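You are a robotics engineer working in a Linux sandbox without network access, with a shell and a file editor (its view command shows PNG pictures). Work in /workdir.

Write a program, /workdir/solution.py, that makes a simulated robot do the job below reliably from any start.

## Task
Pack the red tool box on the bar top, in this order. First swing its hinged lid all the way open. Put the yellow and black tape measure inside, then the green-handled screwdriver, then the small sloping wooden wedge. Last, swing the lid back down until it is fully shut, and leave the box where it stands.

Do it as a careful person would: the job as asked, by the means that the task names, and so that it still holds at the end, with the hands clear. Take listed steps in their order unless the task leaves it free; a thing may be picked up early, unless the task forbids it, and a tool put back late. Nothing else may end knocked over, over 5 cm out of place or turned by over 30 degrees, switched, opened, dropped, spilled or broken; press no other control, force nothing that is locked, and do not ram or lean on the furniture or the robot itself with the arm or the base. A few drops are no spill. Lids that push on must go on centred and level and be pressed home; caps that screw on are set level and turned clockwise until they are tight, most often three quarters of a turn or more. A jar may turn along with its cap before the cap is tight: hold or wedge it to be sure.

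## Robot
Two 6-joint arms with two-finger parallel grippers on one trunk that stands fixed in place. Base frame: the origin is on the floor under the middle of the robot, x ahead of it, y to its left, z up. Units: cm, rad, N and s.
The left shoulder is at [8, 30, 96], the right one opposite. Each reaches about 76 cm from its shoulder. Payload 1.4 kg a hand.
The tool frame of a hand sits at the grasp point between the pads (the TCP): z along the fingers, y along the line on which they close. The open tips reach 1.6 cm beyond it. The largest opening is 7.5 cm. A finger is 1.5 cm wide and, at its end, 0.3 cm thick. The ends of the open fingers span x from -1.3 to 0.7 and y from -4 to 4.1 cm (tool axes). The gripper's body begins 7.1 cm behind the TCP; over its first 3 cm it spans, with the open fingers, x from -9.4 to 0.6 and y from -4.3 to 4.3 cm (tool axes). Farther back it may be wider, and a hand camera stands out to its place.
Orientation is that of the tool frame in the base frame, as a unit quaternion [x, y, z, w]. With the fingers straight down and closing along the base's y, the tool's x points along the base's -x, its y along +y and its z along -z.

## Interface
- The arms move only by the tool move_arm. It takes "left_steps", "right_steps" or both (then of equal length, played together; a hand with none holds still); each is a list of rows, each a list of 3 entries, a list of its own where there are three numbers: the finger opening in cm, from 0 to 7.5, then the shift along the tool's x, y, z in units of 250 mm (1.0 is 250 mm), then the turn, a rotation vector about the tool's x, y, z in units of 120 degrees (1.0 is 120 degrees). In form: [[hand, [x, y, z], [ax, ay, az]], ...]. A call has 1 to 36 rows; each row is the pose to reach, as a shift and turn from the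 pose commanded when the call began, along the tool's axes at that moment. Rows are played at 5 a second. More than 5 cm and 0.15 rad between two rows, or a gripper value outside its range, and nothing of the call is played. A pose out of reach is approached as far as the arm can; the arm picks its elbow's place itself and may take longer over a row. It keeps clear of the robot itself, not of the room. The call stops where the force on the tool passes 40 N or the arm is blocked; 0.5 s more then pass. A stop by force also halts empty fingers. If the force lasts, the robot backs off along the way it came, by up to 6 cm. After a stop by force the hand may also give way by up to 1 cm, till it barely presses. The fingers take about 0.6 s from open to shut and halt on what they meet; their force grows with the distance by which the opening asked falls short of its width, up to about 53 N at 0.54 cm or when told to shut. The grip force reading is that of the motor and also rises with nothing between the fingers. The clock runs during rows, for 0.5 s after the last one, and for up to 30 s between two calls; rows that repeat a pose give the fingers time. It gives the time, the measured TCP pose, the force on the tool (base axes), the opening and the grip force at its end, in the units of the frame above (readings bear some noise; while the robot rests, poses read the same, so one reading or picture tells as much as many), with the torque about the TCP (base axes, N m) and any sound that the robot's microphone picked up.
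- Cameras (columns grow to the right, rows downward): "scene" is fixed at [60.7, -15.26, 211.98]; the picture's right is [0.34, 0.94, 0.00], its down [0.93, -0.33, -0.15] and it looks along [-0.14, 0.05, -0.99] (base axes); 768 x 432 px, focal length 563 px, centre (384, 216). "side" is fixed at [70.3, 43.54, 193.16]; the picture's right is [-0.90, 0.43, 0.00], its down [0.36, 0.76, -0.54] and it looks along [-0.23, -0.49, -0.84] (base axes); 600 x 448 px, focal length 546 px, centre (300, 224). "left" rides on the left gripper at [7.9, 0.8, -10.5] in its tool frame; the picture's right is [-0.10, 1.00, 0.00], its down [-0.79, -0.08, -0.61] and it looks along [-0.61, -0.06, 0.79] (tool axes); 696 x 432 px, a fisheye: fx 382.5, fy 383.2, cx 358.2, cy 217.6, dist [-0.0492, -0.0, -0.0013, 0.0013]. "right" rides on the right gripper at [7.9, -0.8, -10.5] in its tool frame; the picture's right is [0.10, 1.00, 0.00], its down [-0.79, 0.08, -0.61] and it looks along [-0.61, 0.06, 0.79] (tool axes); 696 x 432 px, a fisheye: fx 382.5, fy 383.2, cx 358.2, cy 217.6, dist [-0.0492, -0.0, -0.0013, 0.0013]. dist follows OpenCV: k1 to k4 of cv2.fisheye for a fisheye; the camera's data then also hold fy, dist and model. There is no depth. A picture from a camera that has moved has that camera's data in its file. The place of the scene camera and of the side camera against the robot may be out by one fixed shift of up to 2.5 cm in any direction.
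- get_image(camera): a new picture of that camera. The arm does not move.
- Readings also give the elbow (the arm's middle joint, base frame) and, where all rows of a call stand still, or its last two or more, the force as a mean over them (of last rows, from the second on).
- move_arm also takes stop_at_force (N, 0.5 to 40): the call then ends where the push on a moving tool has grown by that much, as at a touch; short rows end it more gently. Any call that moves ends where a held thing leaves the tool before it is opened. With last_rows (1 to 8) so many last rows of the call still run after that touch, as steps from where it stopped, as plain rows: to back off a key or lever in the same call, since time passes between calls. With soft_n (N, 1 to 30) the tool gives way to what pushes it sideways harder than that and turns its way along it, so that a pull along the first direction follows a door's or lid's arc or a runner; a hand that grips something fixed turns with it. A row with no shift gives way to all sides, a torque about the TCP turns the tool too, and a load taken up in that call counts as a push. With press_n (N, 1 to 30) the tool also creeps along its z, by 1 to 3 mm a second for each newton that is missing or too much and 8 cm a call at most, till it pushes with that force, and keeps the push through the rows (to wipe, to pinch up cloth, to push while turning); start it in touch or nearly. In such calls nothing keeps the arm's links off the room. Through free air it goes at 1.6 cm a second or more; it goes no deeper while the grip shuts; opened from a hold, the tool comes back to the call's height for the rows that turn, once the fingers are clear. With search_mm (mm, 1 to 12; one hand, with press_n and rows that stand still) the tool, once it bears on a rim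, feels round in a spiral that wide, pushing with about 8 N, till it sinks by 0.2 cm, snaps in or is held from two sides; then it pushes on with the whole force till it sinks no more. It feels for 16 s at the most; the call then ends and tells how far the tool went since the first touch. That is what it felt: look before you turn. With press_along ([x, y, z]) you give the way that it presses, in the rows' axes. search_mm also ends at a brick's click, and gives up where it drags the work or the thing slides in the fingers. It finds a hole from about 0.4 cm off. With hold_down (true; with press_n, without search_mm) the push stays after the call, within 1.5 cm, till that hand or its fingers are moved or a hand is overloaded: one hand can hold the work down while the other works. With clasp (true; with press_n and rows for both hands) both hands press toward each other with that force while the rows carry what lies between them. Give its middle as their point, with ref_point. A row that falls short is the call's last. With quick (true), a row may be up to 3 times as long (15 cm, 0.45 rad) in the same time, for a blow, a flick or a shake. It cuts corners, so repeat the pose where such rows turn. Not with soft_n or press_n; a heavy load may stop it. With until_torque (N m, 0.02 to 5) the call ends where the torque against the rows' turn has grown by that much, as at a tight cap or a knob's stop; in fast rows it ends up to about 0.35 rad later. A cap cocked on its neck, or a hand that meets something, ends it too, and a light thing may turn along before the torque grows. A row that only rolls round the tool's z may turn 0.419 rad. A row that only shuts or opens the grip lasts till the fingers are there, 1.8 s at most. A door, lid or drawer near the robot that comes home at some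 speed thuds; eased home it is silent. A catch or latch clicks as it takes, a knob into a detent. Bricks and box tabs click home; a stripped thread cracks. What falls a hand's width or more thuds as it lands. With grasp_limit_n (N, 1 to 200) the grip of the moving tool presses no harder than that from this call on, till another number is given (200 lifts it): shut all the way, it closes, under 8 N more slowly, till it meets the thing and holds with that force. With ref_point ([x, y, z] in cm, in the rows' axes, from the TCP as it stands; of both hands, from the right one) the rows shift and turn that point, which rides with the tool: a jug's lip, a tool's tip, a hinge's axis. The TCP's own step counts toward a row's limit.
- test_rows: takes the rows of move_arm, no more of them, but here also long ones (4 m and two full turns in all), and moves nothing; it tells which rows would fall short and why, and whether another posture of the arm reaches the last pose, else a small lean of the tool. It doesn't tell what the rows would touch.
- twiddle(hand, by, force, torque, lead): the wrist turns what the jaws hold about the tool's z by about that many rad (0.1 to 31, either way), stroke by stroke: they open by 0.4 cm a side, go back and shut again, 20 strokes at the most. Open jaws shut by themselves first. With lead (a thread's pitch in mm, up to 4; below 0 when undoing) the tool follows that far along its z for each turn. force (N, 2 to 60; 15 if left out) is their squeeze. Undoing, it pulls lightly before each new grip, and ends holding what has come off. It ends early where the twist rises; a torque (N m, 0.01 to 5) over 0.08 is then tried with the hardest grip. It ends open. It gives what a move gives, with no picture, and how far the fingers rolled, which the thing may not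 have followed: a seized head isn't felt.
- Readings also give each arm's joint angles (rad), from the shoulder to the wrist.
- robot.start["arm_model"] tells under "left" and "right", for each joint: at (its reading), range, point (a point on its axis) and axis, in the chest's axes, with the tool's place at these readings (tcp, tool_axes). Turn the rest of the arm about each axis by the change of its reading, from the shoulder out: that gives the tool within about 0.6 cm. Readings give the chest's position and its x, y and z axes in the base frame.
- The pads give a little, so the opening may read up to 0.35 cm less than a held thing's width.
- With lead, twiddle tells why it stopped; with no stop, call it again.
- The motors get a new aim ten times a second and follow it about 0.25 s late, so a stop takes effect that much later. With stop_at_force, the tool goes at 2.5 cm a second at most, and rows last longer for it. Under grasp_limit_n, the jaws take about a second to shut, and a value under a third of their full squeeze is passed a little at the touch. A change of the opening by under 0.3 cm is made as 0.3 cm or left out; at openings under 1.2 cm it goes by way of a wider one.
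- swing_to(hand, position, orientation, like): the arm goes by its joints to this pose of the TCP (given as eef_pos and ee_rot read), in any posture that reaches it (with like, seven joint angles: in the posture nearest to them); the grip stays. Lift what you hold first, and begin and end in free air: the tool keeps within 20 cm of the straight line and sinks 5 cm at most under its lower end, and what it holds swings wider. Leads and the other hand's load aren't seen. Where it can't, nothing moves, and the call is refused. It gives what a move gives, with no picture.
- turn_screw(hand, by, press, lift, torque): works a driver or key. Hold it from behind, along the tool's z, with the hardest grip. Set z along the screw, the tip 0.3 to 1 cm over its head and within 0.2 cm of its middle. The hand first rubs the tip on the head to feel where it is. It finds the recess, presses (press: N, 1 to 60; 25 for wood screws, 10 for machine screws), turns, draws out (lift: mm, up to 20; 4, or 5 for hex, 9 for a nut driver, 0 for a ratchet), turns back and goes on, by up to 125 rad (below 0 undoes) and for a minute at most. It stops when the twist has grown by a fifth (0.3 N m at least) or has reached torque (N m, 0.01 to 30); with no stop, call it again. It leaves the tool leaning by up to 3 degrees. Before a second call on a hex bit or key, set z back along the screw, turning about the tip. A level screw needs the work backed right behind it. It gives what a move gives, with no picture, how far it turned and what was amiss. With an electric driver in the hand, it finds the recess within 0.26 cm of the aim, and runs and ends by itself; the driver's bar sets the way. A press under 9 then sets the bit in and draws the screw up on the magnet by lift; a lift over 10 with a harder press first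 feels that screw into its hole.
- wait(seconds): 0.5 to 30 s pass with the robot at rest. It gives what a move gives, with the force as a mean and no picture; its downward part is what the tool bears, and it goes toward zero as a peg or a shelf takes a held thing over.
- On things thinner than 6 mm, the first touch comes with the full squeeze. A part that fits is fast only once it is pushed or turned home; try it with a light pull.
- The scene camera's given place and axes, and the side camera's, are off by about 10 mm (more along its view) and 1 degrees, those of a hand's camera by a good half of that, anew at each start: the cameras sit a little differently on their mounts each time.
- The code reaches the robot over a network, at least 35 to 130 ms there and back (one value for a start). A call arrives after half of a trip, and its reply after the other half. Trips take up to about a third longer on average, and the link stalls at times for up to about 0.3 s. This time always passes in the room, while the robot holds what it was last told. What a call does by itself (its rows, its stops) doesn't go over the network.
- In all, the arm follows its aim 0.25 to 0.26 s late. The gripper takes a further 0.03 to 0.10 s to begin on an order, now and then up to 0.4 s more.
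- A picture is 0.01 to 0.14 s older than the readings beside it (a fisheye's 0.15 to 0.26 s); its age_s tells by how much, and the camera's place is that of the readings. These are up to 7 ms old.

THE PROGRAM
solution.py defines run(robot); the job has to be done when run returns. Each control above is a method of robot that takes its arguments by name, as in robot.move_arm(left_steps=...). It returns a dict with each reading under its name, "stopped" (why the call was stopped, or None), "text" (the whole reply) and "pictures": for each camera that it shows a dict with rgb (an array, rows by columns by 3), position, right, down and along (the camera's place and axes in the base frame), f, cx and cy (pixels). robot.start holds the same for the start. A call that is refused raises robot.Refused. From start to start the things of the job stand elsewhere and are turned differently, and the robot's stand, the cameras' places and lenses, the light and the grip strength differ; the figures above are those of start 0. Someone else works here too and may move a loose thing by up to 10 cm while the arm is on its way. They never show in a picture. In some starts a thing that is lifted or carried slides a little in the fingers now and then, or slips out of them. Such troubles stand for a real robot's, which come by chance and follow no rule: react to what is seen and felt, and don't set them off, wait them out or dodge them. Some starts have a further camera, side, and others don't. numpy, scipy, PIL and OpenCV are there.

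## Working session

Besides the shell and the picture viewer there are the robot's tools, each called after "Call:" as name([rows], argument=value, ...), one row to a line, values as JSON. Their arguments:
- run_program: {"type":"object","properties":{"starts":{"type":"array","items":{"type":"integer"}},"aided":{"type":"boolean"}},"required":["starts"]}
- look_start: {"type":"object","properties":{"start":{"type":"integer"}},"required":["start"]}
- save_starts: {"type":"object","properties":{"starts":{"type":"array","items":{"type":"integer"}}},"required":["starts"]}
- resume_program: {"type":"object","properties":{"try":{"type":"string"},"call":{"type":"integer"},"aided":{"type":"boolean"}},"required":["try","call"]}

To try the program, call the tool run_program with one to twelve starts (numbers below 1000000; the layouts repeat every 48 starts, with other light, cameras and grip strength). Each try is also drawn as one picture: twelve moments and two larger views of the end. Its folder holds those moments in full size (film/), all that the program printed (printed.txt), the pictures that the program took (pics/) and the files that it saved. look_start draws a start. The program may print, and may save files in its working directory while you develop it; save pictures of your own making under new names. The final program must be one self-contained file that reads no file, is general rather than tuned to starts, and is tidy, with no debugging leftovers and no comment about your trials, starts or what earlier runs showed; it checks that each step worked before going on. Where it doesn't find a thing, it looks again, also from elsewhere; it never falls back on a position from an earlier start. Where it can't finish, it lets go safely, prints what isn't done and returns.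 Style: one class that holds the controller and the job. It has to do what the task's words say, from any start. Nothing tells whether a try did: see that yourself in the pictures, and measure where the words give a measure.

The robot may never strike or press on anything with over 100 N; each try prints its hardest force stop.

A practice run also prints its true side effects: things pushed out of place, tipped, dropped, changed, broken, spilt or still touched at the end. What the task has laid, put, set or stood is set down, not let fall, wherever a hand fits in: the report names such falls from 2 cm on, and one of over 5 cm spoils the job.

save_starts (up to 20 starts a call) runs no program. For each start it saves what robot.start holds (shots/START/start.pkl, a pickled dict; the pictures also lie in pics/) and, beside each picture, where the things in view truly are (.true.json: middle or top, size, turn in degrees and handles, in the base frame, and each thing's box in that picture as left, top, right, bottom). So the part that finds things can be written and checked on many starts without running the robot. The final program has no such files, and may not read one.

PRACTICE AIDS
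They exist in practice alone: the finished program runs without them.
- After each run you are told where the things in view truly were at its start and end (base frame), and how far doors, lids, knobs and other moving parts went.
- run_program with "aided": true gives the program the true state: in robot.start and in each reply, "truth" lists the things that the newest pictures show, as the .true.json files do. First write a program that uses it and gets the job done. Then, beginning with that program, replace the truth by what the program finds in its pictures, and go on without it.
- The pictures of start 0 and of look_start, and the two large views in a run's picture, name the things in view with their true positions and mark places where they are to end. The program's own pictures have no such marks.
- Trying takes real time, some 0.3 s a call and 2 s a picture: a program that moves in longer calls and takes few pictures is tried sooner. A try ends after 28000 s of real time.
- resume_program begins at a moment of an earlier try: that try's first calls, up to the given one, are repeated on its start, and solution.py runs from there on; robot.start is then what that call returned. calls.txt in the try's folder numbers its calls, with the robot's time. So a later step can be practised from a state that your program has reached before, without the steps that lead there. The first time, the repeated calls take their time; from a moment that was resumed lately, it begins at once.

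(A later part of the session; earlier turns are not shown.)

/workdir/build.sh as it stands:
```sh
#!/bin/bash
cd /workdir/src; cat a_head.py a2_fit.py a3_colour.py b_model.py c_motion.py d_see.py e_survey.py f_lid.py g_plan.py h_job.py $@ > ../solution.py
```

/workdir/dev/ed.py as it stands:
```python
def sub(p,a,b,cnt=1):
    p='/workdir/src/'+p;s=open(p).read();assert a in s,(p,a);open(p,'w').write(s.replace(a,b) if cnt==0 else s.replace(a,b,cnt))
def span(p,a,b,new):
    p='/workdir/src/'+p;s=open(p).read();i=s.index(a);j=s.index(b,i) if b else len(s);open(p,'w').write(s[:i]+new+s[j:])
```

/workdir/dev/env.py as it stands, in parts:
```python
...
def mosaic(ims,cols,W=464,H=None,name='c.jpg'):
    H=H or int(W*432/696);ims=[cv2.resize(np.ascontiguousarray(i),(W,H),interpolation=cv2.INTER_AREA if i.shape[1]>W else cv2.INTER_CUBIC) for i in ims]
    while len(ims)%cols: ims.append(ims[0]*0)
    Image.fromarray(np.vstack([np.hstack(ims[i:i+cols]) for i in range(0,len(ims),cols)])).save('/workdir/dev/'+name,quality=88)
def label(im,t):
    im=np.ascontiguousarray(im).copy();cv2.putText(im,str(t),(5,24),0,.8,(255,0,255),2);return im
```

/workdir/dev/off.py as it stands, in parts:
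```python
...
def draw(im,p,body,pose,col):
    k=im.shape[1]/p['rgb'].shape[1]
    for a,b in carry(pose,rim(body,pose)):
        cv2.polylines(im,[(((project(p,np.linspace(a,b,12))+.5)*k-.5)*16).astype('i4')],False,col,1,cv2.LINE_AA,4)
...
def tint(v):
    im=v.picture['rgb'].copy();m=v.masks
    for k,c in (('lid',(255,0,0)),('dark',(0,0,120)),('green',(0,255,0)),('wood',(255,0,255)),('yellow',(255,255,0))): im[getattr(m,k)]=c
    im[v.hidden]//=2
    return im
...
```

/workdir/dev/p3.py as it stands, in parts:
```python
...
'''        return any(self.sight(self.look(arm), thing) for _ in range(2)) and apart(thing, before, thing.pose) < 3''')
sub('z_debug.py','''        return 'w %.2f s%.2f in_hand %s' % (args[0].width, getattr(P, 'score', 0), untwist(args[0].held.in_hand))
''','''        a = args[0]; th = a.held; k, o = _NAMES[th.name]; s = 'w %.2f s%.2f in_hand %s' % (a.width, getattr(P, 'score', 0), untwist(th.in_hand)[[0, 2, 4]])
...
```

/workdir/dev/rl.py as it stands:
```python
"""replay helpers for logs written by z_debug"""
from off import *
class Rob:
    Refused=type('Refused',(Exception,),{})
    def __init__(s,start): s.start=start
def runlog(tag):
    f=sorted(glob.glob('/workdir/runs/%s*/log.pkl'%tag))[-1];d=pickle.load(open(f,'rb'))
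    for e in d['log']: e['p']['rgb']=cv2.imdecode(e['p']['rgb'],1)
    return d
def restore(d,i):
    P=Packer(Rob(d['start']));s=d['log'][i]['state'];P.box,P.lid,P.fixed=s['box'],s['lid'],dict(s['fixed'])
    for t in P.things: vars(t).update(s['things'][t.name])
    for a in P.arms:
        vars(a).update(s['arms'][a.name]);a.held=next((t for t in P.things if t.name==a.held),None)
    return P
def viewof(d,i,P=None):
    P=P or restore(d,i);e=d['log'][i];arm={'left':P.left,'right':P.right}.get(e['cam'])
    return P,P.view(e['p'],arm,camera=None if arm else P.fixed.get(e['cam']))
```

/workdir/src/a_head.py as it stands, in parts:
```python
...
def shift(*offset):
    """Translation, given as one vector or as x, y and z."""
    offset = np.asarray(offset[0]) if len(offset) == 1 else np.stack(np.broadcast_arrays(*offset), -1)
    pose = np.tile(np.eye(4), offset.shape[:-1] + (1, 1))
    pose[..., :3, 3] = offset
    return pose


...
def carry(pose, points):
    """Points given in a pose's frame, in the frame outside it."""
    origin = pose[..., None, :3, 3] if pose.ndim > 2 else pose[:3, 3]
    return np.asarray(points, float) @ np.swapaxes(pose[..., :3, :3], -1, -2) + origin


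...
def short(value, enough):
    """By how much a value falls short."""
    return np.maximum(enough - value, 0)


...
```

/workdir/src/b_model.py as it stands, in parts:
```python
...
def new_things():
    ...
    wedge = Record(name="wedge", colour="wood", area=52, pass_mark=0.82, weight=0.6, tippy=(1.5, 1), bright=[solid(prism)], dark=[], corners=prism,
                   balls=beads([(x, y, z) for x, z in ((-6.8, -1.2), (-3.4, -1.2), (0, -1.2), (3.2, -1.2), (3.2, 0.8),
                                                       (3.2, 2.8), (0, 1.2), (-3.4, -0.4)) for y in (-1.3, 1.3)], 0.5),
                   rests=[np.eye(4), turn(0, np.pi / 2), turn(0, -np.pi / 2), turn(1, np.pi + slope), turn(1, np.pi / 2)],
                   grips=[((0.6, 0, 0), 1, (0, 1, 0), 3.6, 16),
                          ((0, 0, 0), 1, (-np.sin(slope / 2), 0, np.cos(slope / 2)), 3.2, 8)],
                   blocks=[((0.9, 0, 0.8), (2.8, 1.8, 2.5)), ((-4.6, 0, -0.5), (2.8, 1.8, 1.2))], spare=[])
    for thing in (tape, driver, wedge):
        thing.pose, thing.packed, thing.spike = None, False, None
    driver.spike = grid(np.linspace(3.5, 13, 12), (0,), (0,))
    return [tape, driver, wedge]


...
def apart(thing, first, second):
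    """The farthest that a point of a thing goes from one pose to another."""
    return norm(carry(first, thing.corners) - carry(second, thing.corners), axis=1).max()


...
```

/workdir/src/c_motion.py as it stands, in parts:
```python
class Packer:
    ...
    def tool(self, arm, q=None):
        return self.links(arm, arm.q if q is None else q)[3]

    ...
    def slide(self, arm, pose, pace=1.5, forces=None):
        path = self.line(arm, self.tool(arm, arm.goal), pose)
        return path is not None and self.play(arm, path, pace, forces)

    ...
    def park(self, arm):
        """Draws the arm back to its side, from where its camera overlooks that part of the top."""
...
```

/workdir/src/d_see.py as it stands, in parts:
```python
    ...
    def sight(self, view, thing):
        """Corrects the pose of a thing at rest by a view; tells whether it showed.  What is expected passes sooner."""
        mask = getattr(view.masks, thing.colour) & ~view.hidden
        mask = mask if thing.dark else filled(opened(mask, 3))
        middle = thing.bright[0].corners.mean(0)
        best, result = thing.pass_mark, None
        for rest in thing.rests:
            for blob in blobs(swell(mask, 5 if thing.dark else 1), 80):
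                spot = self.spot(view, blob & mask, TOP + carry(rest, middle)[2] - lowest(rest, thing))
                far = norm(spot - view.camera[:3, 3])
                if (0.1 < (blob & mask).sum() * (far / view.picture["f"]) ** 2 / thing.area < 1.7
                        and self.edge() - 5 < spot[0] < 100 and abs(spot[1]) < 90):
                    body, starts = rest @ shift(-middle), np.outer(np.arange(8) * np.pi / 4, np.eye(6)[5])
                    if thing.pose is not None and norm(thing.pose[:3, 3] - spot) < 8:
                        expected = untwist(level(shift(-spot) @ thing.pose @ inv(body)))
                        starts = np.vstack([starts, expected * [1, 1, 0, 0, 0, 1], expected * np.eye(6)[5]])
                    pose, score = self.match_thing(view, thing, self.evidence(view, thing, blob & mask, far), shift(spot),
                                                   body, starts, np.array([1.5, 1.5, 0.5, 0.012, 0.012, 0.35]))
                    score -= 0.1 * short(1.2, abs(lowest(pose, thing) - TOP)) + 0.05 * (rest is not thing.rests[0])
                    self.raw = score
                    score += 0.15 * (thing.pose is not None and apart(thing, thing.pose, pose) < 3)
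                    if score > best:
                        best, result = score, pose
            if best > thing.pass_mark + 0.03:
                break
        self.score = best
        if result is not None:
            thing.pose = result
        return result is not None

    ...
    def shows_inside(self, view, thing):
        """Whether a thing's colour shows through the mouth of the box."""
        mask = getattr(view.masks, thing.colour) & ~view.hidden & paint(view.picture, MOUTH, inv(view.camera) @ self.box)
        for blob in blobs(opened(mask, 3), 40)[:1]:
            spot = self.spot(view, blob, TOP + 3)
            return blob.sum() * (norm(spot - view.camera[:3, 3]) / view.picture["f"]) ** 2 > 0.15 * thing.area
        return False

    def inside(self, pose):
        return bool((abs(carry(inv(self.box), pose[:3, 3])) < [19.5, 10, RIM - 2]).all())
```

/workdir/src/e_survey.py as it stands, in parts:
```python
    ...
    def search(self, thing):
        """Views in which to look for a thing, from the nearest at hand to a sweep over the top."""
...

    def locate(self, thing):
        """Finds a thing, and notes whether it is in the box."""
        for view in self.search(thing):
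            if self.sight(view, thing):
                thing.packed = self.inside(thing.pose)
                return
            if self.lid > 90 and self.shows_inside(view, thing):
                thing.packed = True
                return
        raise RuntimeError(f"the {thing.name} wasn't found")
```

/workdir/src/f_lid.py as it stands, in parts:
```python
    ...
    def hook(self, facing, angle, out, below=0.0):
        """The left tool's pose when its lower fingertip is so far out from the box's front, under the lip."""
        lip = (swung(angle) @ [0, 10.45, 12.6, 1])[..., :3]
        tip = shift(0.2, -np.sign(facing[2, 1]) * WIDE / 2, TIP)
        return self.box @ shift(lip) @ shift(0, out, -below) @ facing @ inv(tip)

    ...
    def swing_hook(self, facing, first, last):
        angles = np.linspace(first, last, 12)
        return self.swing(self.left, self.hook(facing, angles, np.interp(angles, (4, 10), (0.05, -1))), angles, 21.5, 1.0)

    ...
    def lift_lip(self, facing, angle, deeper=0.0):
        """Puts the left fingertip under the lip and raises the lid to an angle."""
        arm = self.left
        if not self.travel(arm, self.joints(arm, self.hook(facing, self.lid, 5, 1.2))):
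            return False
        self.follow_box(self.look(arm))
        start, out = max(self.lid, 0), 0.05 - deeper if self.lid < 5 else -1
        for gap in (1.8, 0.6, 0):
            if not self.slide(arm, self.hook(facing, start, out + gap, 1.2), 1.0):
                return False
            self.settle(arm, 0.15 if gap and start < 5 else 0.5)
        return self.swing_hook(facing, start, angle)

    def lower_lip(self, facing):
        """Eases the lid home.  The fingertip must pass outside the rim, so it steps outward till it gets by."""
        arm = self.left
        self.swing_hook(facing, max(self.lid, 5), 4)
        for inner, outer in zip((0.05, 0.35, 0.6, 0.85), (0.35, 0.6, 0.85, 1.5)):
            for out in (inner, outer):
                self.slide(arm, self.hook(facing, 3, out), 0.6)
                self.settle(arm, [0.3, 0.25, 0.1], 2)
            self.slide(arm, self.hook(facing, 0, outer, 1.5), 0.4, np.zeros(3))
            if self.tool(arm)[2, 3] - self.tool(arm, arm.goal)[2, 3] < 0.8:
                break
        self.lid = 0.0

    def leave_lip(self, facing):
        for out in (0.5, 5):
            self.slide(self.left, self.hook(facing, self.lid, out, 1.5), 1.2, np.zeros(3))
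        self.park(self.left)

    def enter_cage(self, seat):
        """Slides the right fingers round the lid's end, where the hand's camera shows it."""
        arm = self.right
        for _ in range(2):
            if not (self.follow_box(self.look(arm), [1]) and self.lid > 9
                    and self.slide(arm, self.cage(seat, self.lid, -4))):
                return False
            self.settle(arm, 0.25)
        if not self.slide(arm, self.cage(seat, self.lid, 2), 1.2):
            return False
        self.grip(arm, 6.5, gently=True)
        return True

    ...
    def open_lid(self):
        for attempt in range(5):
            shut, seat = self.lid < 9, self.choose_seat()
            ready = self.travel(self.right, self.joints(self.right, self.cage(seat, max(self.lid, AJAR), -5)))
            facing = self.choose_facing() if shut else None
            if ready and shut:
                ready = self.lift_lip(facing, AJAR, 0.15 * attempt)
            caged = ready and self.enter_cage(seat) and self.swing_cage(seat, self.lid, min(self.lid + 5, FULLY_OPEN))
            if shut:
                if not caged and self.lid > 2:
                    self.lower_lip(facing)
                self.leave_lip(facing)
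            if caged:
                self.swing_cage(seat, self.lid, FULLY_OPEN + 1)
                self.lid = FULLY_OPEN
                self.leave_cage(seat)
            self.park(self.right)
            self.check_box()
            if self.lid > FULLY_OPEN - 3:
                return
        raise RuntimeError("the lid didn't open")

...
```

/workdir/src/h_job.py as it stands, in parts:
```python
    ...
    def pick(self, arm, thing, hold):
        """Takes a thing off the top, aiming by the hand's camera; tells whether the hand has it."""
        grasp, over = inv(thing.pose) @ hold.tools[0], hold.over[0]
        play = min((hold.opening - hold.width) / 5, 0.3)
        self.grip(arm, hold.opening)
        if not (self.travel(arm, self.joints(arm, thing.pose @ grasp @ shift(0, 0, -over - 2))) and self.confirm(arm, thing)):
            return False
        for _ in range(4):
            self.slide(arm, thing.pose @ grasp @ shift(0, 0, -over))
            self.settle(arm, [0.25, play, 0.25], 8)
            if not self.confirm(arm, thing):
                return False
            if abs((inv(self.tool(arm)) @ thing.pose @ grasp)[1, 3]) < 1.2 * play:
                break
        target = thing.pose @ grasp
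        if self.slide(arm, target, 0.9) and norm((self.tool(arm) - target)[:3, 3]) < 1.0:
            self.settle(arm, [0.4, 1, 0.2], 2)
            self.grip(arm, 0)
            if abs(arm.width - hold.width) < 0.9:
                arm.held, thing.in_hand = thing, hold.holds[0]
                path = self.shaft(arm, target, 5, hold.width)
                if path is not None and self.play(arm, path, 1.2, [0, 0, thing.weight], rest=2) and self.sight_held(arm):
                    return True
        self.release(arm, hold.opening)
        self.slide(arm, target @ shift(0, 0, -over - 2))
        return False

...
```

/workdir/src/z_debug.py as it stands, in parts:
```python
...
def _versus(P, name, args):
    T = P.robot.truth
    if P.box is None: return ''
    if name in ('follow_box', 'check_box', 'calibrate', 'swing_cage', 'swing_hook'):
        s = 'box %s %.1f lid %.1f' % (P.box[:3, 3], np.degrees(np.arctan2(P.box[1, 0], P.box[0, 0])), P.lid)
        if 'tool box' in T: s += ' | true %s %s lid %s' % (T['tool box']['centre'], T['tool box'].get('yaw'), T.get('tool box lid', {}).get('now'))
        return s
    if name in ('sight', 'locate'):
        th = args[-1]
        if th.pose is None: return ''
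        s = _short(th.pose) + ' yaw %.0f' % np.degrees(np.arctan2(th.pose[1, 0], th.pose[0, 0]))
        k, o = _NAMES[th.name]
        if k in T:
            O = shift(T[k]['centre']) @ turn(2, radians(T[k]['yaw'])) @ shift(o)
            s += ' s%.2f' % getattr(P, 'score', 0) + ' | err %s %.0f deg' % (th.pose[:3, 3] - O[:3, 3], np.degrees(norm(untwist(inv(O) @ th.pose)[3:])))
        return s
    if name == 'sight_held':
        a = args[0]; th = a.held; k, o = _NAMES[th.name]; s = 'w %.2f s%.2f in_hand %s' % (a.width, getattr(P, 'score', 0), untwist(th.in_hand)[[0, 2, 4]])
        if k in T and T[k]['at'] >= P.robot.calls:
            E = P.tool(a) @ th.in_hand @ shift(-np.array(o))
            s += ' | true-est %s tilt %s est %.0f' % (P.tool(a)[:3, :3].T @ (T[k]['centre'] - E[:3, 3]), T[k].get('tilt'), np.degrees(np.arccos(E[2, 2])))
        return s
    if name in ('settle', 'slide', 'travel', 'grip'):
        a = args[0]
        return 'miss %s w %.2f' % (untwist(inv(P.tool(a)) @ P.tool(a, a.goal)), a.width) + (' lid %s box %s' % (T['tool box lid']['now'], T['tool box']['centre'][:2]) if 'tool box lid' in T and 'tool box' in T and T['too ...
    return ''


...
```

```bash
cd /workdir && cat > dev/p4.py <<'EOF'
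from ed import *
span('f_lid.py','    def lower_lip','    def enter_cage','''    def lower_lip(self, facing):
        """Eases the lid home.  The fingertip must pass outside the rim, so it steps outward till it gets by."""
        arm, outs = self.left, (0.2, 0.7, 1.0, 1.3, 1.7)
        self.swing_hook(facing, max(self.lid, 5), 4)
        for inner, outer in zip(outs, outs[1:]):
            for out in (inner, outer):
                self.slide(arm, self.hook(facing, 3.5, out), 0.6)
            self.slide(arm, self.hook(facing, 0, outer, 1.5), 0.4, np.zeros(3))
            if self.tool(arm)[2, 3] - self.tool(arm, arm.goal)[2, 3] < 0.9:
                break
        self.lid = 0.0

    def leave_lip(self):
        start = self.tool(self.left, self.left.goal)
        for out in (1, 6):
            self.slide(self.left, shift(out * self.box[:3, 1] - [0, 0, 0.7]) @ start, 1.2, np.zeros(3))
        self.park(self.left)

''')
sub('f_lid.py','self.leave_lip(facing)','self.leave_lip()',0)
sub('f_lid.py','(4, 10), (0.05, -1)','(4, 10), (0.2, -1)')
sub('f_lid.py','0.05 - deeper','0.2 - deeper')
sub('d_see.py','''                    score += 0.15 * (thing.pose is not None and apart(thing, thing.pose, pose) < 3)
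''','''                    if thing.pose is None:
                        score -= 0.005 * short(45, norm(spot - self.box[:3, 3]))
                    else:
                        score += 0.15 * (apart(thing, thing.pose, pose) < 3) - 0.004 * short(12, norm((spot - thing.pose[:3, 3])[:2]))
''')
span('e_survey.py','    def locate',None,'''    def locate(self, thing):
        """Finds a thing, and notes whether it is in the box."""
        over_box = thing.pose is not None and (abs(carry(inv(self.box), thing.pose[:3, 3])[:2]) < [28, 18]).all() and thing.carried
        for view in self.search(thing):
            if self.sight(view, thing):
                thing.packed = self.inside(thing.pose)
                return
            if over_box and self.shows_inside(view, thing):
                thing.packed = True
                return
        raise RuntimeError(f"the {thing.name} wasn't found")

''')
sub('b_model.py','thing.pose, thing.packed, thing.spike = None, False, None','thing.pose, thing.carried, thing.packed, thing.spike = None, False, False, None')
sub('h_job.py','''                arm.held, thing.in_hand = thing, hold.holds[0]
''','''                arm.held, thing.in_hand, thing.carried = thing, hold.holds[0], True
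''')
sub('h_job.py','''        if self.slide(arm, target, 0.9) and norm((self.tool(arm) - target)[:3, 3]) < 1.0:
''','''        if all(self.slide(arm, pose, 0.9) and norm((self.tool(arm) - pose)[:3, 3]) < 0.9
               for pose in (target @ shift(0, 0, -max(over - 2.5, 0)), target)):
''')
sub('z_debug.py','''            s += ' | true-est %s tilt %s est %.0f' % (P.tool(a)[:3, :3].T @ (T[k]['centre'] - E[:3, 3]),''','''            G = P.box[:3, 3] + [0, 0, 6.1] - T['tool box']['centre']
            s += ' | true-est %s tilt %s est %.0f' % (P.tool(a)[:3, :3].T @ (T[k]['centre'] + G - E[:3, 3]),''')
EOF
cd dev && python p4.py && cd .. && ./build.sh z_debug.py && python -c "import solution"
```

```text
(no output)
```

Call:
run_program(starts=[1,3,5,13,14,15], aided=true)

```text
start 1: the program ran to its end; ended at 328 s after 147 calls; force stops 0; side effects: none; picture: runs/021_start1/film.png
truly, at the start (base frame, cm): tool box lid middle [62.9, 1.9, 106.2], turned to -0.0 degrees (shut 0.0, open 105.0); tape measure middle [58.8, 28.7, 91.7], turned -101.0 degrees; tool box middle [63.0, 1.8, 95.6], turned -150.0 degrees; cross head screwdriver middle [55.5, -27.8, 90.8], turned -24.0 degrees; pine wedge middle [48.4, 18.0, 92.0], turned 30.0 degrees; cooler door lock middle [40.1, -22.0, 85.1], turned to 0.0 degrees (shut 90.0, open 0.0); tape hook middle [54.5, 25.1, 91.7], slid to -0.0 (shut 0.0, open 60.0); tape measure lock middle [59.1, 23.9, 91.7], slid to 0.0 (shut 0.0, open 1.3); mixer bottle middle [58.0, -17.0, 70.4], turned -50.0 degrees; dishwasher start button middle [40.0, 68.0, 81.9], slid to -0.0 (shut 0.0, open 0.2); drink can middle [62.9, -25.3, 65.4], turned -90.0 degrees; cooler can door middle [42.2, -21.4, 49.4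], turned to 0.0 degrees (shut 0.0, open 100.0)
truly, at the end (base frame, cm): tool box lid middle [72.1, -14.0, 111.2], turned to 105.0 degrees (shut 0.0, open 105.0); tape measure middle [75.3, 26.6, 91.7], turned -58.0 degrees; tool box middle [63.5, 1.2, 95.6], turned -151.0 degrees; cross head screwdriver middle [55.5, -27.8, 90.8], turned -24.0 degrees; pine wedge middle [48.4, 18.0, 92.0], turned 30.0 degrees; cooler door lock middle [40.1, -22.0, 85.1], turned to 0.0 degrees (shut 90.0, open 0.0)
truly, parts that move: tool box lid turns from 0 (shut) to 105 (open) degrees: -0 at the start, -0 to 105 on the way, 105 at the end; cooler door lock turns from 90 (shut) to 0 (open) degrees: 0 at the start, 0 to 0 on the way, 0 at the end; tape hook slides from 0 (shut) to 600 (open) mm: -0 at the start, -0 to -0 on the way, -0 at the end; tape measure lock slides from 0 (shut) to 13 (open) mm: 0 at the start, 0 to 0 on the way, 0 at the end; dishwasher start button slides from 0 (shut) to 2 (open) mm: -0 at the start, -0 to -0 on the way, -0 at the end; cooler can door turns from 0 (shut) to 100 (open) degrees: 0 at the start, 0 to 0 on the way, 0 at the end; cooler top wine rack slides from 0 (shut) to 300 (open) mm: 0 at the start, 0 to 0 on the way, 0 at the end; cooler fourth wine rack slides from 0 (shut) to 300 (open) mm: 0 at the start, 0 to 0 on the way, 0 at the end
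Not done, as the tape measure is out of reach: put in the tape measure, put in the screwdriver, put in the wedge, shut the lid
calls 147 clock 328 cpu 90

start 3: the program ran to its end; ended at 652 s after 300 calls; force stops 0; side effects: none; picture: runs/021_start3/film.png
truly, at the start (base frame, cm): tool box lid middle [67.9, -10.8, 106.2], turned to -0.0 degrees (shut 0.0, open 105.0); tape measure middle [55.5, 28.8, 91.7], turned 142.0 degrees; tool box middle [68.0, -10.9, 95.6], turned -150.0 degrees; cross head screwdriver middle [73.2, -41.3, 90.8], turned -3.0 degrees; pine wedge middle [53.4, 5.4, 92.0], turned 30.0 degrees; dishwasher start button middle [45.0, 33.0, 81.9], slid to -0.0 (shut 0.0, open 0.2); tape measure lock middle [51.1, 30.7, 91.7], slid to 0.0 (shut 0.0, open 1.3); cancel button middle [45.0, 42.5, 81.5], slid to -0.0 (shut 0.0, open 0.2); tape hook middle [54.3, 34.2, 91.7], slid to -0.0 (shut 0.0, open 60.0); rinse program button middle [45.0, 47.5, 81.5], slid to -0.0 (shut 0.0, open 0.2); rapid program button middle [45.0, 49.8, 81.5], slid to -0.0 (shut 0.0, open 0.2); glass program button middle [45.0, 52.2, 81.5], slid to -0.0 (shut 0.0, open 0.2); eco program button middle [45.0, 54.5, 81.5], slid to -0.0 (shut 0.0, open 0.2); cooler door lock middle [45.1, -57.0, 85.1], turned to 0.0 degrees (shut 90.0, open 0.0); normal program button middle [45.0, 56.8, 81.5], slid to -0.0 (shut 0.0, open 0.2); heavy program button middle [45.0, 59.2, 81.5], slid to -0.0 (shut 0.0, open 0.2)
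truly, at the end (base frame, cm): tool box lid middle [68.6, -11.5, 106.2], turned to -0.0 degrees (shut 0.0, open 105.0); tape measure middle [70.5, -15.4, 92.1], turned -173.0 degrees; tool box middle [68.6, -11.6, 95.6], turned -151.0 degrees; cross head screwdriver middle [69.7, -4.4, 91.2], turned 32.0 degrees; pine wedge middle [61.0, -18.6, 92.4], turned -59.0 degrees; dishwasher start button middle [45.0, 33.0, 81.9], slid to -0.0 (shut 0.0, open 0.2); cancel button middle [45.0, 42.5, 81.5], slid to -0.0 (shut 0.0, open 0.2); rinse program button middle [45.0, 47.5, 81.5], slid to -0.0 (shut 0.0, open 0.2); rapid program button middle [45.0, 49.8, 81.5], slid to -0.0 (shut 0.0, open 0.2); cooler door lock middle [45.1, -57.0, 85.1], turned to 0.0 degrees (shut 90.0, open 0.0); glass program button middle [45.0, 52.2, 81.5], slid to -0.0 (shut 0.0, open 0.2); eco program button middle [45.0, 54.5, 81.5], slid to -0.0 (shut 0.0, open 0.2); normal program button middle [45.0, 56.8, 81.5], slid to -0.0 (shut 0.0, open 0.2); heavy program button middle [45.0, 59.2, 81.5], slid to -0.0 (shut 0.0, open 0.2)
truly, parts that move: tool box lid turns from 0 (shut) to 105 (open) degrees: -0 at the start, -0 to 105 on the way, -0 at the end; dishwasher start button slides from 0 (shut) to 2 (open) mm: -0 at the start, -0 to -0 on the way, -0 at the end; tape measure lock slides from 0 (shut) to 13 (open) mm: 0 at the start, 0 to 0 on the way, 0 at the end; cancel button slides from 0 (shut) to 2 (open) mm: -0 at the start, -0 to -0 on the way, -0 at the end; tape hook slides from 0 (shut) to 600 (open) mm: -0 at the start, -0 to -0 on the way, -0 at the end; rinse program button slides from 0 (shut) to 2 (open) mm: -0 at the start, -0 to -0 on the way, -0 at the end; rapid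 program button slides from 0 (shut) to 2 (open) mm: -0 at the start, -0 to -0 on the way, -0 at the end; glass program button slides from 0 (shut) to 2 (open) mm: -0 at the start, -0 to -0 on the way, -0 at the end
Done: the box is packed and shut.
calls 300 clock 652 cpu 195

start 5: the program ran to its end; ended at 420 s after 194 calls; force stops 0; side effects: none; picture: runs/021_start5/film.png
truly, at the start (base frame, cm): tool box lid middle [62.9, -0.1, 106.2], turned to -0.0 degrees (shut 0.0, open 105.0); tape measure middle [53.3, 43.0, 91.7], turned -18.0 degrees; tool box middle [63.0, -0.2, 95.6], turned -150.0 degrees; cross head screwdriver middle [55.3, -39.8, 90.8], turned -24.0 degrees; pine wedge middle [48.4, 16.1, 92.0], turned 30.0 degrees; cooler door lock middle [40.1, -22.0, 85.1], turned to 0.0 degrees (shut 90.0, open 0.0); tape hook middle [56.4, 38.3, 91.7], slid to -0.0 (shut 0.0, open 60.0); tape measure lock middle [58.1, 42.7, 91.7], slid to 0.0 (shut 0.0, open 1.3); mixer bottle middle [58.0, -17.0, 70.4], turned -50.0 degrees; drink can middle [62.9, -25.3, 65.4], turned -90.0 degrees; dishwasher start button middle [40.0, 68.0, 81.9], slid to -0.0 (shut 0.0, open 0.2); cooler can door middle [42.2, -21.4, 49.4], turned to 0.0 degrees (shut 0.0, open 100.0)
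truly, at the end (base frame, cm): tool box lid middle [63.3, -0.5, 106.2], turned to -0.0 degrees (shut 0.0, open 105.0); tape measure middle [64.9, 0.2, 92.1], turned 7.0 degrees; tool box middle [63.3, -0.6, 95.6], turned -150.0 degrees; cross head screwdriver middle [55.6, -0.1, 91.2], turned 57.0 degrees; pine wedge middle [59.4, -6.4, 92.4], turned -15.0 degrees; cooler door lock middle [40.1, -22.0, 85.1], turned to 0.0 degrees (shut 90.0, open 0.0)
truly, parts that move: tool box lid turns from 0 (shut) to 105 (open) degrees: -0 at the start, -0 to 105 on the way, -0 at the end; cooler door lock turns from 90 (shut) to 0 (open) degrees: 0 at the start, 0 to 0 on the way, 0 at the end; tape hook slides from 0 (shut) to 600 (open) mm: -0 at the start, -0 to -0 on the way, -0 at the end; tape measure lock slides from 0 (shut) to 13 (open) mm: 0 at the start, 0 to 0 on the way, 0 at the end; dishwasher start button slides from 0 (shut) to 2 (open) mm: -0 at the start, -0 to -0 on the way, -0 at the end; cooler can door turns from 0 (shut) to 100 (open) degrees: 0 at the start, 0 to 0 on the way, 0 at the end; cancel button slides from 0 (shut) to 2 (open) mm: -0 at the start, -0 to -0 on the way, -0 at the end; rinse program button slides from 0 (shut) to 2 (open) mm: -0 at the start, -0 to -0 on the way, -0 at the end
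Done: the box is packed and shut.
calls 194 clock 420 cpu 77

start 13: the program ran to its end; ended at 392 s after 176 calls; force stops 0; side effects: none; picture: runs/021_start13/film.png
truly, at the start (base frame, cm): tool box lid middle [62.9, 4.2, 106.2], turned to -0.0 degrees (shut 0.0, open 105.0); tape measure middle [45.1, 43.3, 91.7], turned 38.0 degrees; tool box middle [63.0, 4.1, 95.6], turned -150.0 degrees; cross head screwdriver middle [57.3, -31.0, 90.8], turned 105.0 degrees; pine wedge middle [48.4, 20.4, 92.0], turned 30.0 degrees; cooler door lock middle [40.1, -22.0, 85.1], turned to 0.0 degrees (shut 90.0, open 0.0); tape hook middle [50.6, 43.2, 91.7], slid to -0.0 (shut 0.0, open 60.0); tape measure lock middle [48.0, 47.1, 91.7], slid to 0.0 (shut 0.0, open 1.3); mixer bottle middle [58.0, -17.0, 70.4], turned -50.0 degrees; drink can middle [62.9, -25.3, 65.4], turned -90.0 degrees; dishwasher start button middle [40.0, 68.0, 81.9], slid to -0.0 (shut 0.0, open 0.2); cooler can door middle [42.2, -21.4, 49.4], turned to 0.0 degrees (shut 0.0, open 100.0)
truly, at the end (base frame, cm): tool box lid middle [63.5, 3.7, 106.2], turned to -0.0 degrees (shut 0.0, open 105.0); tape measure middle [69.3, 7.0, 92.1], turned 5.0 degrees; tool box middle [63.5, 3.6, 95.6], turned -151.0 degrees; cross head screwdriver middle [59.9, -4.3, 91.2], turned -148.0 degrees; pine wedge middle [59.0, 2.7, 92.4], turned 9.0 degrees; cooler door lock middle [40.1, -22.0, 85.1], turned to 0.0 degrees (shut 90.0, open 0.0)
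truly, parts that move: tool box lid turns from 0 (shut) to 105 (open) degrees: -0 at the start, -0 to 105 on the way, -0 at the end; cooler door lock turns from 90 (shut) to 0 (open) degrees: 0 at the start, 0 to 0 on the way, 0 at the end; tape hook slides from 0 (shut) to 600 (open) mm: -0 at the start, -0 to -0 on the way, -0 at the end; tape measure lock slides from 0 (shut) to 13 (open) mm: 0 at the start, 0 to 0 on the way, 0 at the end; dishwasher start button slides from 0 (shut) to 2 (open) mm: -0 at the start, -0 to -0 on the way, -0 at the end; cooler can door turns from 0 (shut) to 100 (open) degrees: 0 at the start, 0 to 0 on the way, 0 at the end; cooler top wine rack slides from 0 (shut) to 300 (open) mm: 0 at the start, 0 to 0 on the way, 0 at the end; cooler fourth wine rack slides from 0 (shut) to 300 (open) mm: 0 at the start, 0 to 0 on the way, 0 at the end
Done: the box is packed and shut.
calls 176 clock 392 cpu 65

start 14: the program ran to its end; ended at 514 s after 233 calls; force stops 0; side effects: none; picture: runs/021_start14/film.png
truly, at the start (base frame, cm): tool box lid middle [67.9, -9.8, 106.2], turned to -0.0 degrees (shut 0.0, open 105.0); tape measure middle [52.0, 28.7, 91.7], turned -176.0 degrees; tool box middle [68.0, -9.9, 95.6], turned -150.0 degrees; cross head screwdriver middle [54.6, -44.6, 90.8], turned 164.0 degrees; pine wedge middle [53.4, 6.4, 92.0], turned 30.0 degrees; tape hook middle [47.4, 31.9, 91.7], slid to -0.0 (shut 0.0, open 60.0); tape measure lock middle [47.4, 27.2, 91.7], slid to 0.0 (shut 0.0, open 1.3); cooler door lock middle [45.1, -47.0, 85.1], turned to 0.0 degrees (shut 90.0, open 0.0); cancel button middle [45.0, 52.5, 81.5], slid to -0.0 (shut 0.0, open 0.2); rinse program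 button middle [45.0, 57.4, 81.5], slid to -0.0 (shut 0.0, open 0.2); rapid program button middle [45.0, 59.8, 81.5], slid to -0.0 (shut 0.0, open 0.2); glass program button middle [45.0, 62.2, 81.5], slid to -0.0 (shut 0.0, open 0.2); eco program button middle [45.0, 64.5, 81.5], slid to -0.0 (shut 0.0, open 0.2); normal program button middle [45.0, 66.9, 81.5], slid to -0.0 (shut 0.0, open 0.2); cooler top wine rack middle [74.4, -17.2, 71.0], slid to 0.0 (shut 0.0, open 30.0); drink can middle [67.9, -50.3, 65.4], turned -90.0 degrees
truly, at the end (base frame, cm): tool box lid middle [68.5, -10.4, 106.2], turned to -0.0 degrees (shut 0.0, open 105.0); tape measure middle [57.6, -19.2, 92.1], turned -145.0 degrees; tool box middle [68.5, -10.4, 95.6], turned -151.0 degrees; cross head screwdriver middle [60.9, -8.0, 91.2], turned -159.0 degrees; pine wedge middle [65.3, -11.2, 92.4], turned 10.0 degrees; cooler door lock middle [45.1, -47.0, 85.1], turned to 0.0 degrees (shut 90.0, open 0.0); dishwasher start button middle [45.0, 43.0, 81.9], slid to -0.0 (shut 0.0, open 0.2); tape measure lock middle [54.4, -22.8, 92.1], slid to 0.0 (shut 0.0, open 1.3); cancel button middle [45.0, 52.5, 81.5], slid to -0.0 (shut 0.0, open 0.2); rinse program button middle [45.0, 57.4, 81.5], slid to -0.0 (shut 0.0, open 0.2); rapid program button middle [45.0, 59.8, 81.5], slid to -0.0 (shut 0.0, open 0.2); glass program button middle [45.0, 62.2, 81.5], slid to -0.0 (shut 0.0, open 0.2); eco program button middle [45.0, 64.5, 81.5], slid to -0.0 (shut 0.0, open 0.2)
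truly, parts that move: tool box lid turns from 0 (shut) to 105 (open) degrees: -0 at the start, -0 to 105 on the way, -0 at the end; tape hook slides from 0 (shut) to 600 (open) mm: -0 at the start, -0 to -0 on the way, -0 at the end; tape measure lock slides from 0 (shut) to 13 (open) mm: 0 at the start, 0 to 0 on the way, 0 at the end; cooler door lock turns from 90 (shut) to 0 (open) degrees: 0 at the start, 0 to 0 on the way, 0 at the end; cancel button slides from 0 (shut) to 2 (open) mm: -0 at the start, -0 to -0 on the way, -0 at the end; rinse program button slides from 0 (shut) to 2 (open) mm: -0 at the start, -0 to -0 on the way, -0 at the end; rapid program button slides from 0 (shut) to 2 (open) mm: -0 at the start, -0 to -0 on the way, -0 at the end; glass program button slides from 0 (shut) to 2 (open) mm: -0 at the start, -0 to -0 on the way, -0 at the end
Done: the box is packed and shut.
calls 233 clock 514 cpu 134

start 15: the program ran to its end; ended at 571 s after 209 calls; force stops 0; side effects: none; picture: runs/021_start15/film.png
truly, at the start (base frame, cm): tool box lid middle [67.9, -4.7, 106.2], turned to -0.0 degrees (shut 0.0, open 105.0); tape measure middle [63.7, 34.3, 91.7], turned -108.0 degrees; tool box middle [68.0, -4.8, 95.6], turned -150.0 degrees; cross head screwdriver middle [73.5, -38.4, 90.8], turned 11.0 degrees; pine wedge middle [53.4, 11.5, 92.0], turned 30.0 degrees; cooler door lock middle [45.1, -27.0, 85.1], turned to 0.0 degrees (shut 90.0, open 0.0); tape hook middle [59.0, 31.2, 91.7], slid to -0.0 (shut 0.0, open 60.0); mixer bottle middle [63.0, -22.0, 70.4], turned -50.0 degrees; dishwasher start button middle [45.0, 63.0, 81.9], slid to -0.0 (shut 0.0, open 0.2); cooler can door middle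 [47.2, -26.4, 49.4], turned to 0.0 degrees (shut 0.0, open 100.0); cancel button middle [45.0, 72.5, 81.5], slid to -0.0 (shut 0.0, open 0.2)
truly, at the end (base frame, cm): tool box lid middle [77.1, -20.8, 111.2], turned to 105.0 degrees (shut 0.0, open 105.0); tape measure middle [51.4, 20.8, 91.7], turned -143.0 degrees; tool box middle [68.7, -5.5, 95.6], turned -151.0 degrees; cross head screwdriver middle [73.5, -38.4, 90.8], turned 11.0 degrees; pine wedge middle [53.4, 11.5, 92.0], turned 30.0 degrees; tape hook middle [45.9, 21.0, 91.7], slid to -0.0 (shut 0.0, open 60.0); cooler door lock middle [45.1, -27.0, 85.1], turned to 0.0 degrees (shut 90.0, open 0.0); tape measure lock middle [48.4, 17.0, 91.7], slid to 0.0 (shut 0.0, open 1.3); dishwasher start button middle [45.0, 63.0, 81.9], slid to -0.0 (shut 0.0, open 0.2)
truly, parts that move: tool box lid turns from 0 (shut) to 105 (open) degrees: -0 at the start, -0 to 105 on the way, 105 at the end; cooler door lock turns from 90 (shut) to 0 (open) degrees: 0 at the start, 0 to 0 on the way, 0 at the end; tape hook slides from 0 (shut) to 600 (open) mm: -0 at the start, -0 to -0 on the way, -0 at the end; dishwasher start button slides from 0 (shut) to 2 (open) mm: -0 at the start, -0 to -0 on the way, -0 at the end; cooler can door turns from 0 (shut) to 100 (open) degrees: 0 at the start, 0 to 0 on the way, 0 at the end; cancel button slides from 0 (shut) to 2 (open) mm: -0 at the start, -0 to -0 on the way, -0 at the end; tape measure lock slides from 0 (shut) to 13 (open) mm: 0 at the start, 0 to 0 on the way, 0 at the end; cooler top wine rack slides from 0 (shut) to 300 (open) mm: 0 at the start, 0 to 0 on the way, 0 at the end
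Not done, as the tape measure couldn't be brought into the box: put in the tape measure, put in the screwdriver, put in the wedge, shut the lid
calls 209 clock 571 cpu 242
```

```bash
cd /workdir && ./dg.py 021
```

```text
021_start1 open: h[16.0/14.9 @63.5,1.3] B[104.2/105.0 @63.5,1.2] 
  tape: +21 Lpush8.6 +24 +25 Lpush9.4 -28 -29 F:confirm +30 Lpush9.7 +33 +34 Lpush9.3 -37 -38 F:confirm +39 Lpush9.5 +42 -43 F:travel -44 -45 -46 +47 Lpush34.6 +50 +51
021_start13 open: h[16.0/14.3 @63.5,3.7] B[105.5/105.0 @63.5,3.6] 
  tape: +21 Ldirect1.9 +22 +23 H24(-0.2 -0.5 0.1 1/1) H25(-0.1 0.1 0.9 45/45) H26(-0.3 -0.2 0.9 18/18) -27 -28 -29 in 
  scre: +30 Rdirect2.4 +31 +32 H33(-0.4 0.7 0.3 1/0) H34(-0.1 -0.5 0.6 42/42) H35(-0.5 -0.3 0.6 37/36) -36 -37 -38 -39 in 
  wedg: +40 Ldirect3.3 +41 +42 H43(-0.2 -0.7 0.1 0/0) H44(-0.0 -0.1 0.7 40/40) H45(-0.4 -0.5 0.4 10/10) -46 in 
  shut: B[105.1/105.0 @63.5,3.6] h[19.0/18.0 @63.5,3.6] h[4.0/3.5 @63.5,3.6] !!['heard: click'] B[0.0/-0.0 @63.5,3.6]
021_start14 open: h[16.0/11.4 @68.6,-10.5] B[105.8/105.0 @68.6,-10.5] 
  tape: +21 Lstage5.0 +24 +25 +26 +27 H28(-0.1 -0.6 -0.2 2/2) H29(0.0 -0.7 -0.4 1/1) H30(0.1 -0.7 -0.3 0/0) +31 Rdirect1.9 -32 -33 F:confirm F:pick +34 Rdirect1.9 -35 -36 F:confirm F:pick +37 Rdirect2.4 -38 -39 F:confirm F:pick +40 Rdirect1.8 -41 +42 +43 H44(0.6 -0.4 -0.1 4/4) H45(0.0 -0.2 -0.2 5/6) H46(0.1 -0.2 -0.3 16/16) -47 -48 -49 -50 in 
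  scre: -51 -52 -53 -54 +55 Rdirect1.5 +56 +57 H58(-0.2 0.2 0.5 2/2) H59(-0.4 -0.3 0.5 44/44) H60(-0.4 -0.2 0.3 28/29) -61 -62 -63 +64 
  wedg: +65 Rdirect1.8 +66 +67 H68(-0.1 -0.1 0.1 0/0) H69(-0.1 0.1 0.2 27/26) H70(-0.2 -0.2 0.1 9/9) -71 in 
  shut: B[105.3/105.0 @68.6,-10.5] h[19.0/17.6 @68.6,-10.5] h[4.0/2.5 @68.6,-10.5] !!['heard: click'] B[-0.0/-0.0 @68.5,-10.4]
021_start15 open: h[16.0/11.6 @68.7,-5.5] B[105.4/105.0 @68.7,-5.5] 
  tape: +21 Lpush8.1 +24 +25 Lpush7.6 +28 +29 Lpush7.6 +32 +33 Lstage6.7 +36 +37 H38(0.1 -0.1 -0.8 1/0) H39(0.0 -0.2 -0.9 0/1) H40(0.0 -0.4 -0.9 2/1) +41 Rdirect3.5 -42 -43 F:confirm F:pick +44 Rdirect7.0 -47 -48 F:confirm F:pick +49 Rdirect5.9 -52 -53 F:confirm F:pick +54 Rdirect7.0 -57 -58 F:confirm F:pick +59 Rdirect5.3 -62 -63 F:confirm F:pick +64 Rdirect5.0 -67 -68 F:confirm F:pick +69 Rdirect5.3 -72 -73 F:confirm F:pick +74 Rdirect4.7 -77 -78 F:confirm F:pick +79 Rdirect5.2 -82 -83 F:confirm F:pick +84 Rdirect4.2 -85 -86 F:confirm F:pick
021_start3 open: h[16.0/12.7 @68.7,-11.7] B[105.4/105.0 @68.7,-11.7] 
  tape: +21 Lstage5.5 +24 +25 H26(-0.5 -0.1 0.4 1/1) H27(-0.0 -0.9 0.1 0/1) H28(-0.1 -0.8 0.1 0/1) +29 Rdirect2.3 -30 -31 F:confirm F:pick +32 Rdirect2.3 -33 -34 F:confirm F:pick +35 Rdirect2.6 -36 -37 F:confirm F:pick +38 Rdirect2.0 -39 -40 F:confirm F:pick +41 Rdirect2.2 -42 -43 F:confirm F:pick +44 Rdirect2.1 -45 +46 +47 +48 H49(0.8 -0.4 0.3 4/4) H50(0.5 0.2 0.2 19/19) H51(0.3 0.2 0.1 10/11) -52 -53 -54 +55 
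  scre: +56 Rdirect7.5 +59 +60 H61(0.1 0.1 -0.1 4/4) H62(0.5 -0.4 -0.3 34/33) H63(0.3 -0.3 -0.5 17/17) -64 -65 -66 +67 
  wedg: +68 Rdirect6.7 -71 -72 F:confirm F:pick +73 Rdirect4.1 +74 -75 -76 F:confirm F:pick +77 Rdirect3.4 +78 -79 -80 F:confirm F:pick +81 Rdirect4.4 -82 -83 F:confirm F:pick +84 Rstage5.6 +87 +88 H89(0.0 -0.3 0.4 3/4) F:travel H90(0.8 0.8 0.4 4/1) H91(0.8 0.7 0.5 5/1) -92 +93 Rdirect2.6 +94 +95 H96(-0.0 -0.7 -0.0 0/1) H97(-0.1 -0.4 0.8 36/37) H98(-0.1 -0.5 0.7 15/15) +99 
  shut: B[105.2/105.0 @68.7,-11.7] h[19.0/17.6 @68.7,-11.7] h[4.0/1.3 @68.7,-11.7] !!['heard: click'] B[-0.4/-0.0 @68.6,-11.6]
021_start5 open: h[16.0/13.7 @63.4,-0.6] B[105.0/105.0 @63.4,-0.6] 
  tape: +21 Ldirect2.7 +22 +23 H24(-0.7 -0.4 0.2 2/1) H25(-0.2 -0.4 0.3 46/46) H26(0.3 -0.3 -0.1 16/19) -27 -28 -29 -30 in 
  scre: +31 Rdirect5.3 +34 +35 H36(-1.3 0.3 0.3 1/1) H37(-0.0 -0.1 0.6 17/18) H38(-0.1 -0.3 0.6 14/12) -39 -40 -41 -42 in 
  wedg: +43 Rdirect3.3 +44 +45 F:slide F:pick +46 Rdirect3.2 +47 +48 H49(0.7 -0.5 0.1 5/6) H50(0.1 0.3 -0.0 21/22) H51(-0.2 0.0 0.2 11/11) -52 -53 -54 +55 
  shut: B[105.0/105.0 @63.4,-0.6] h[19.0/17.1 @63.4,-0.6] h[4.0/4.4 @63.3,-0.6] !!['heard: click'] B[-0.2/-0.0 @63.3,-0.6]
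```

```bash
cd /workdir/dev && cat > v3.py <<'EOF'
from rl import *
# v3.py thing tag:i tag:i ... : picture + tint with expected pose
k=int(sys.argv[1]);ims=[];cache={}
for a in sys.argv[2:]:
    tag,i=a.split(':')[:2];i=int(i);kk=int(a.split(':')[2]) if a.count(':')>1 else k
    d=cache.setdefault(tag,None) or runlog(tag+'/../'+tag);cache[tag]=d
    P,v=viewof(d,i);t=P.things[kk];p=v.picture
    for im in ((255*(p['rgb']/255.)**.7).astype('u1').copy(),tint(v))[:int(os.environ.get('N',2))]:
        if t.pose is not None:
            for b in t.bright[:2]+t.dark[:1]: draw(im,p,b,inv(v.camera)@t.pose,(0,255,255))
        ims.append(label(im,a))
mosaic(ims,int(os.environ.get('C',4)),int(os.environ.get('W',400)))
EOF
sed -i "s#f=sorted(glob.glob('/workdir/runs/%s\*/log.pkl'%tag))\[-1\]#f=(glob.glob('/workdir/runs/%s/log.pkl'%tag) or sorted(glob.glob('/workdir/runs/%s*/log.pkl'%tag)))[-1]#" rl.py; sed -i "s#runlog(tag+'/../'+tag)#runlog(tag)#" v3.py; python v3.py 0 021_start14:32 021_start15:42 021_start15:57 021_start3:30 021_start3:71:2 021_start3:75:2 021_start1:28 021_start14:51:1
```

```text
(no output)
```

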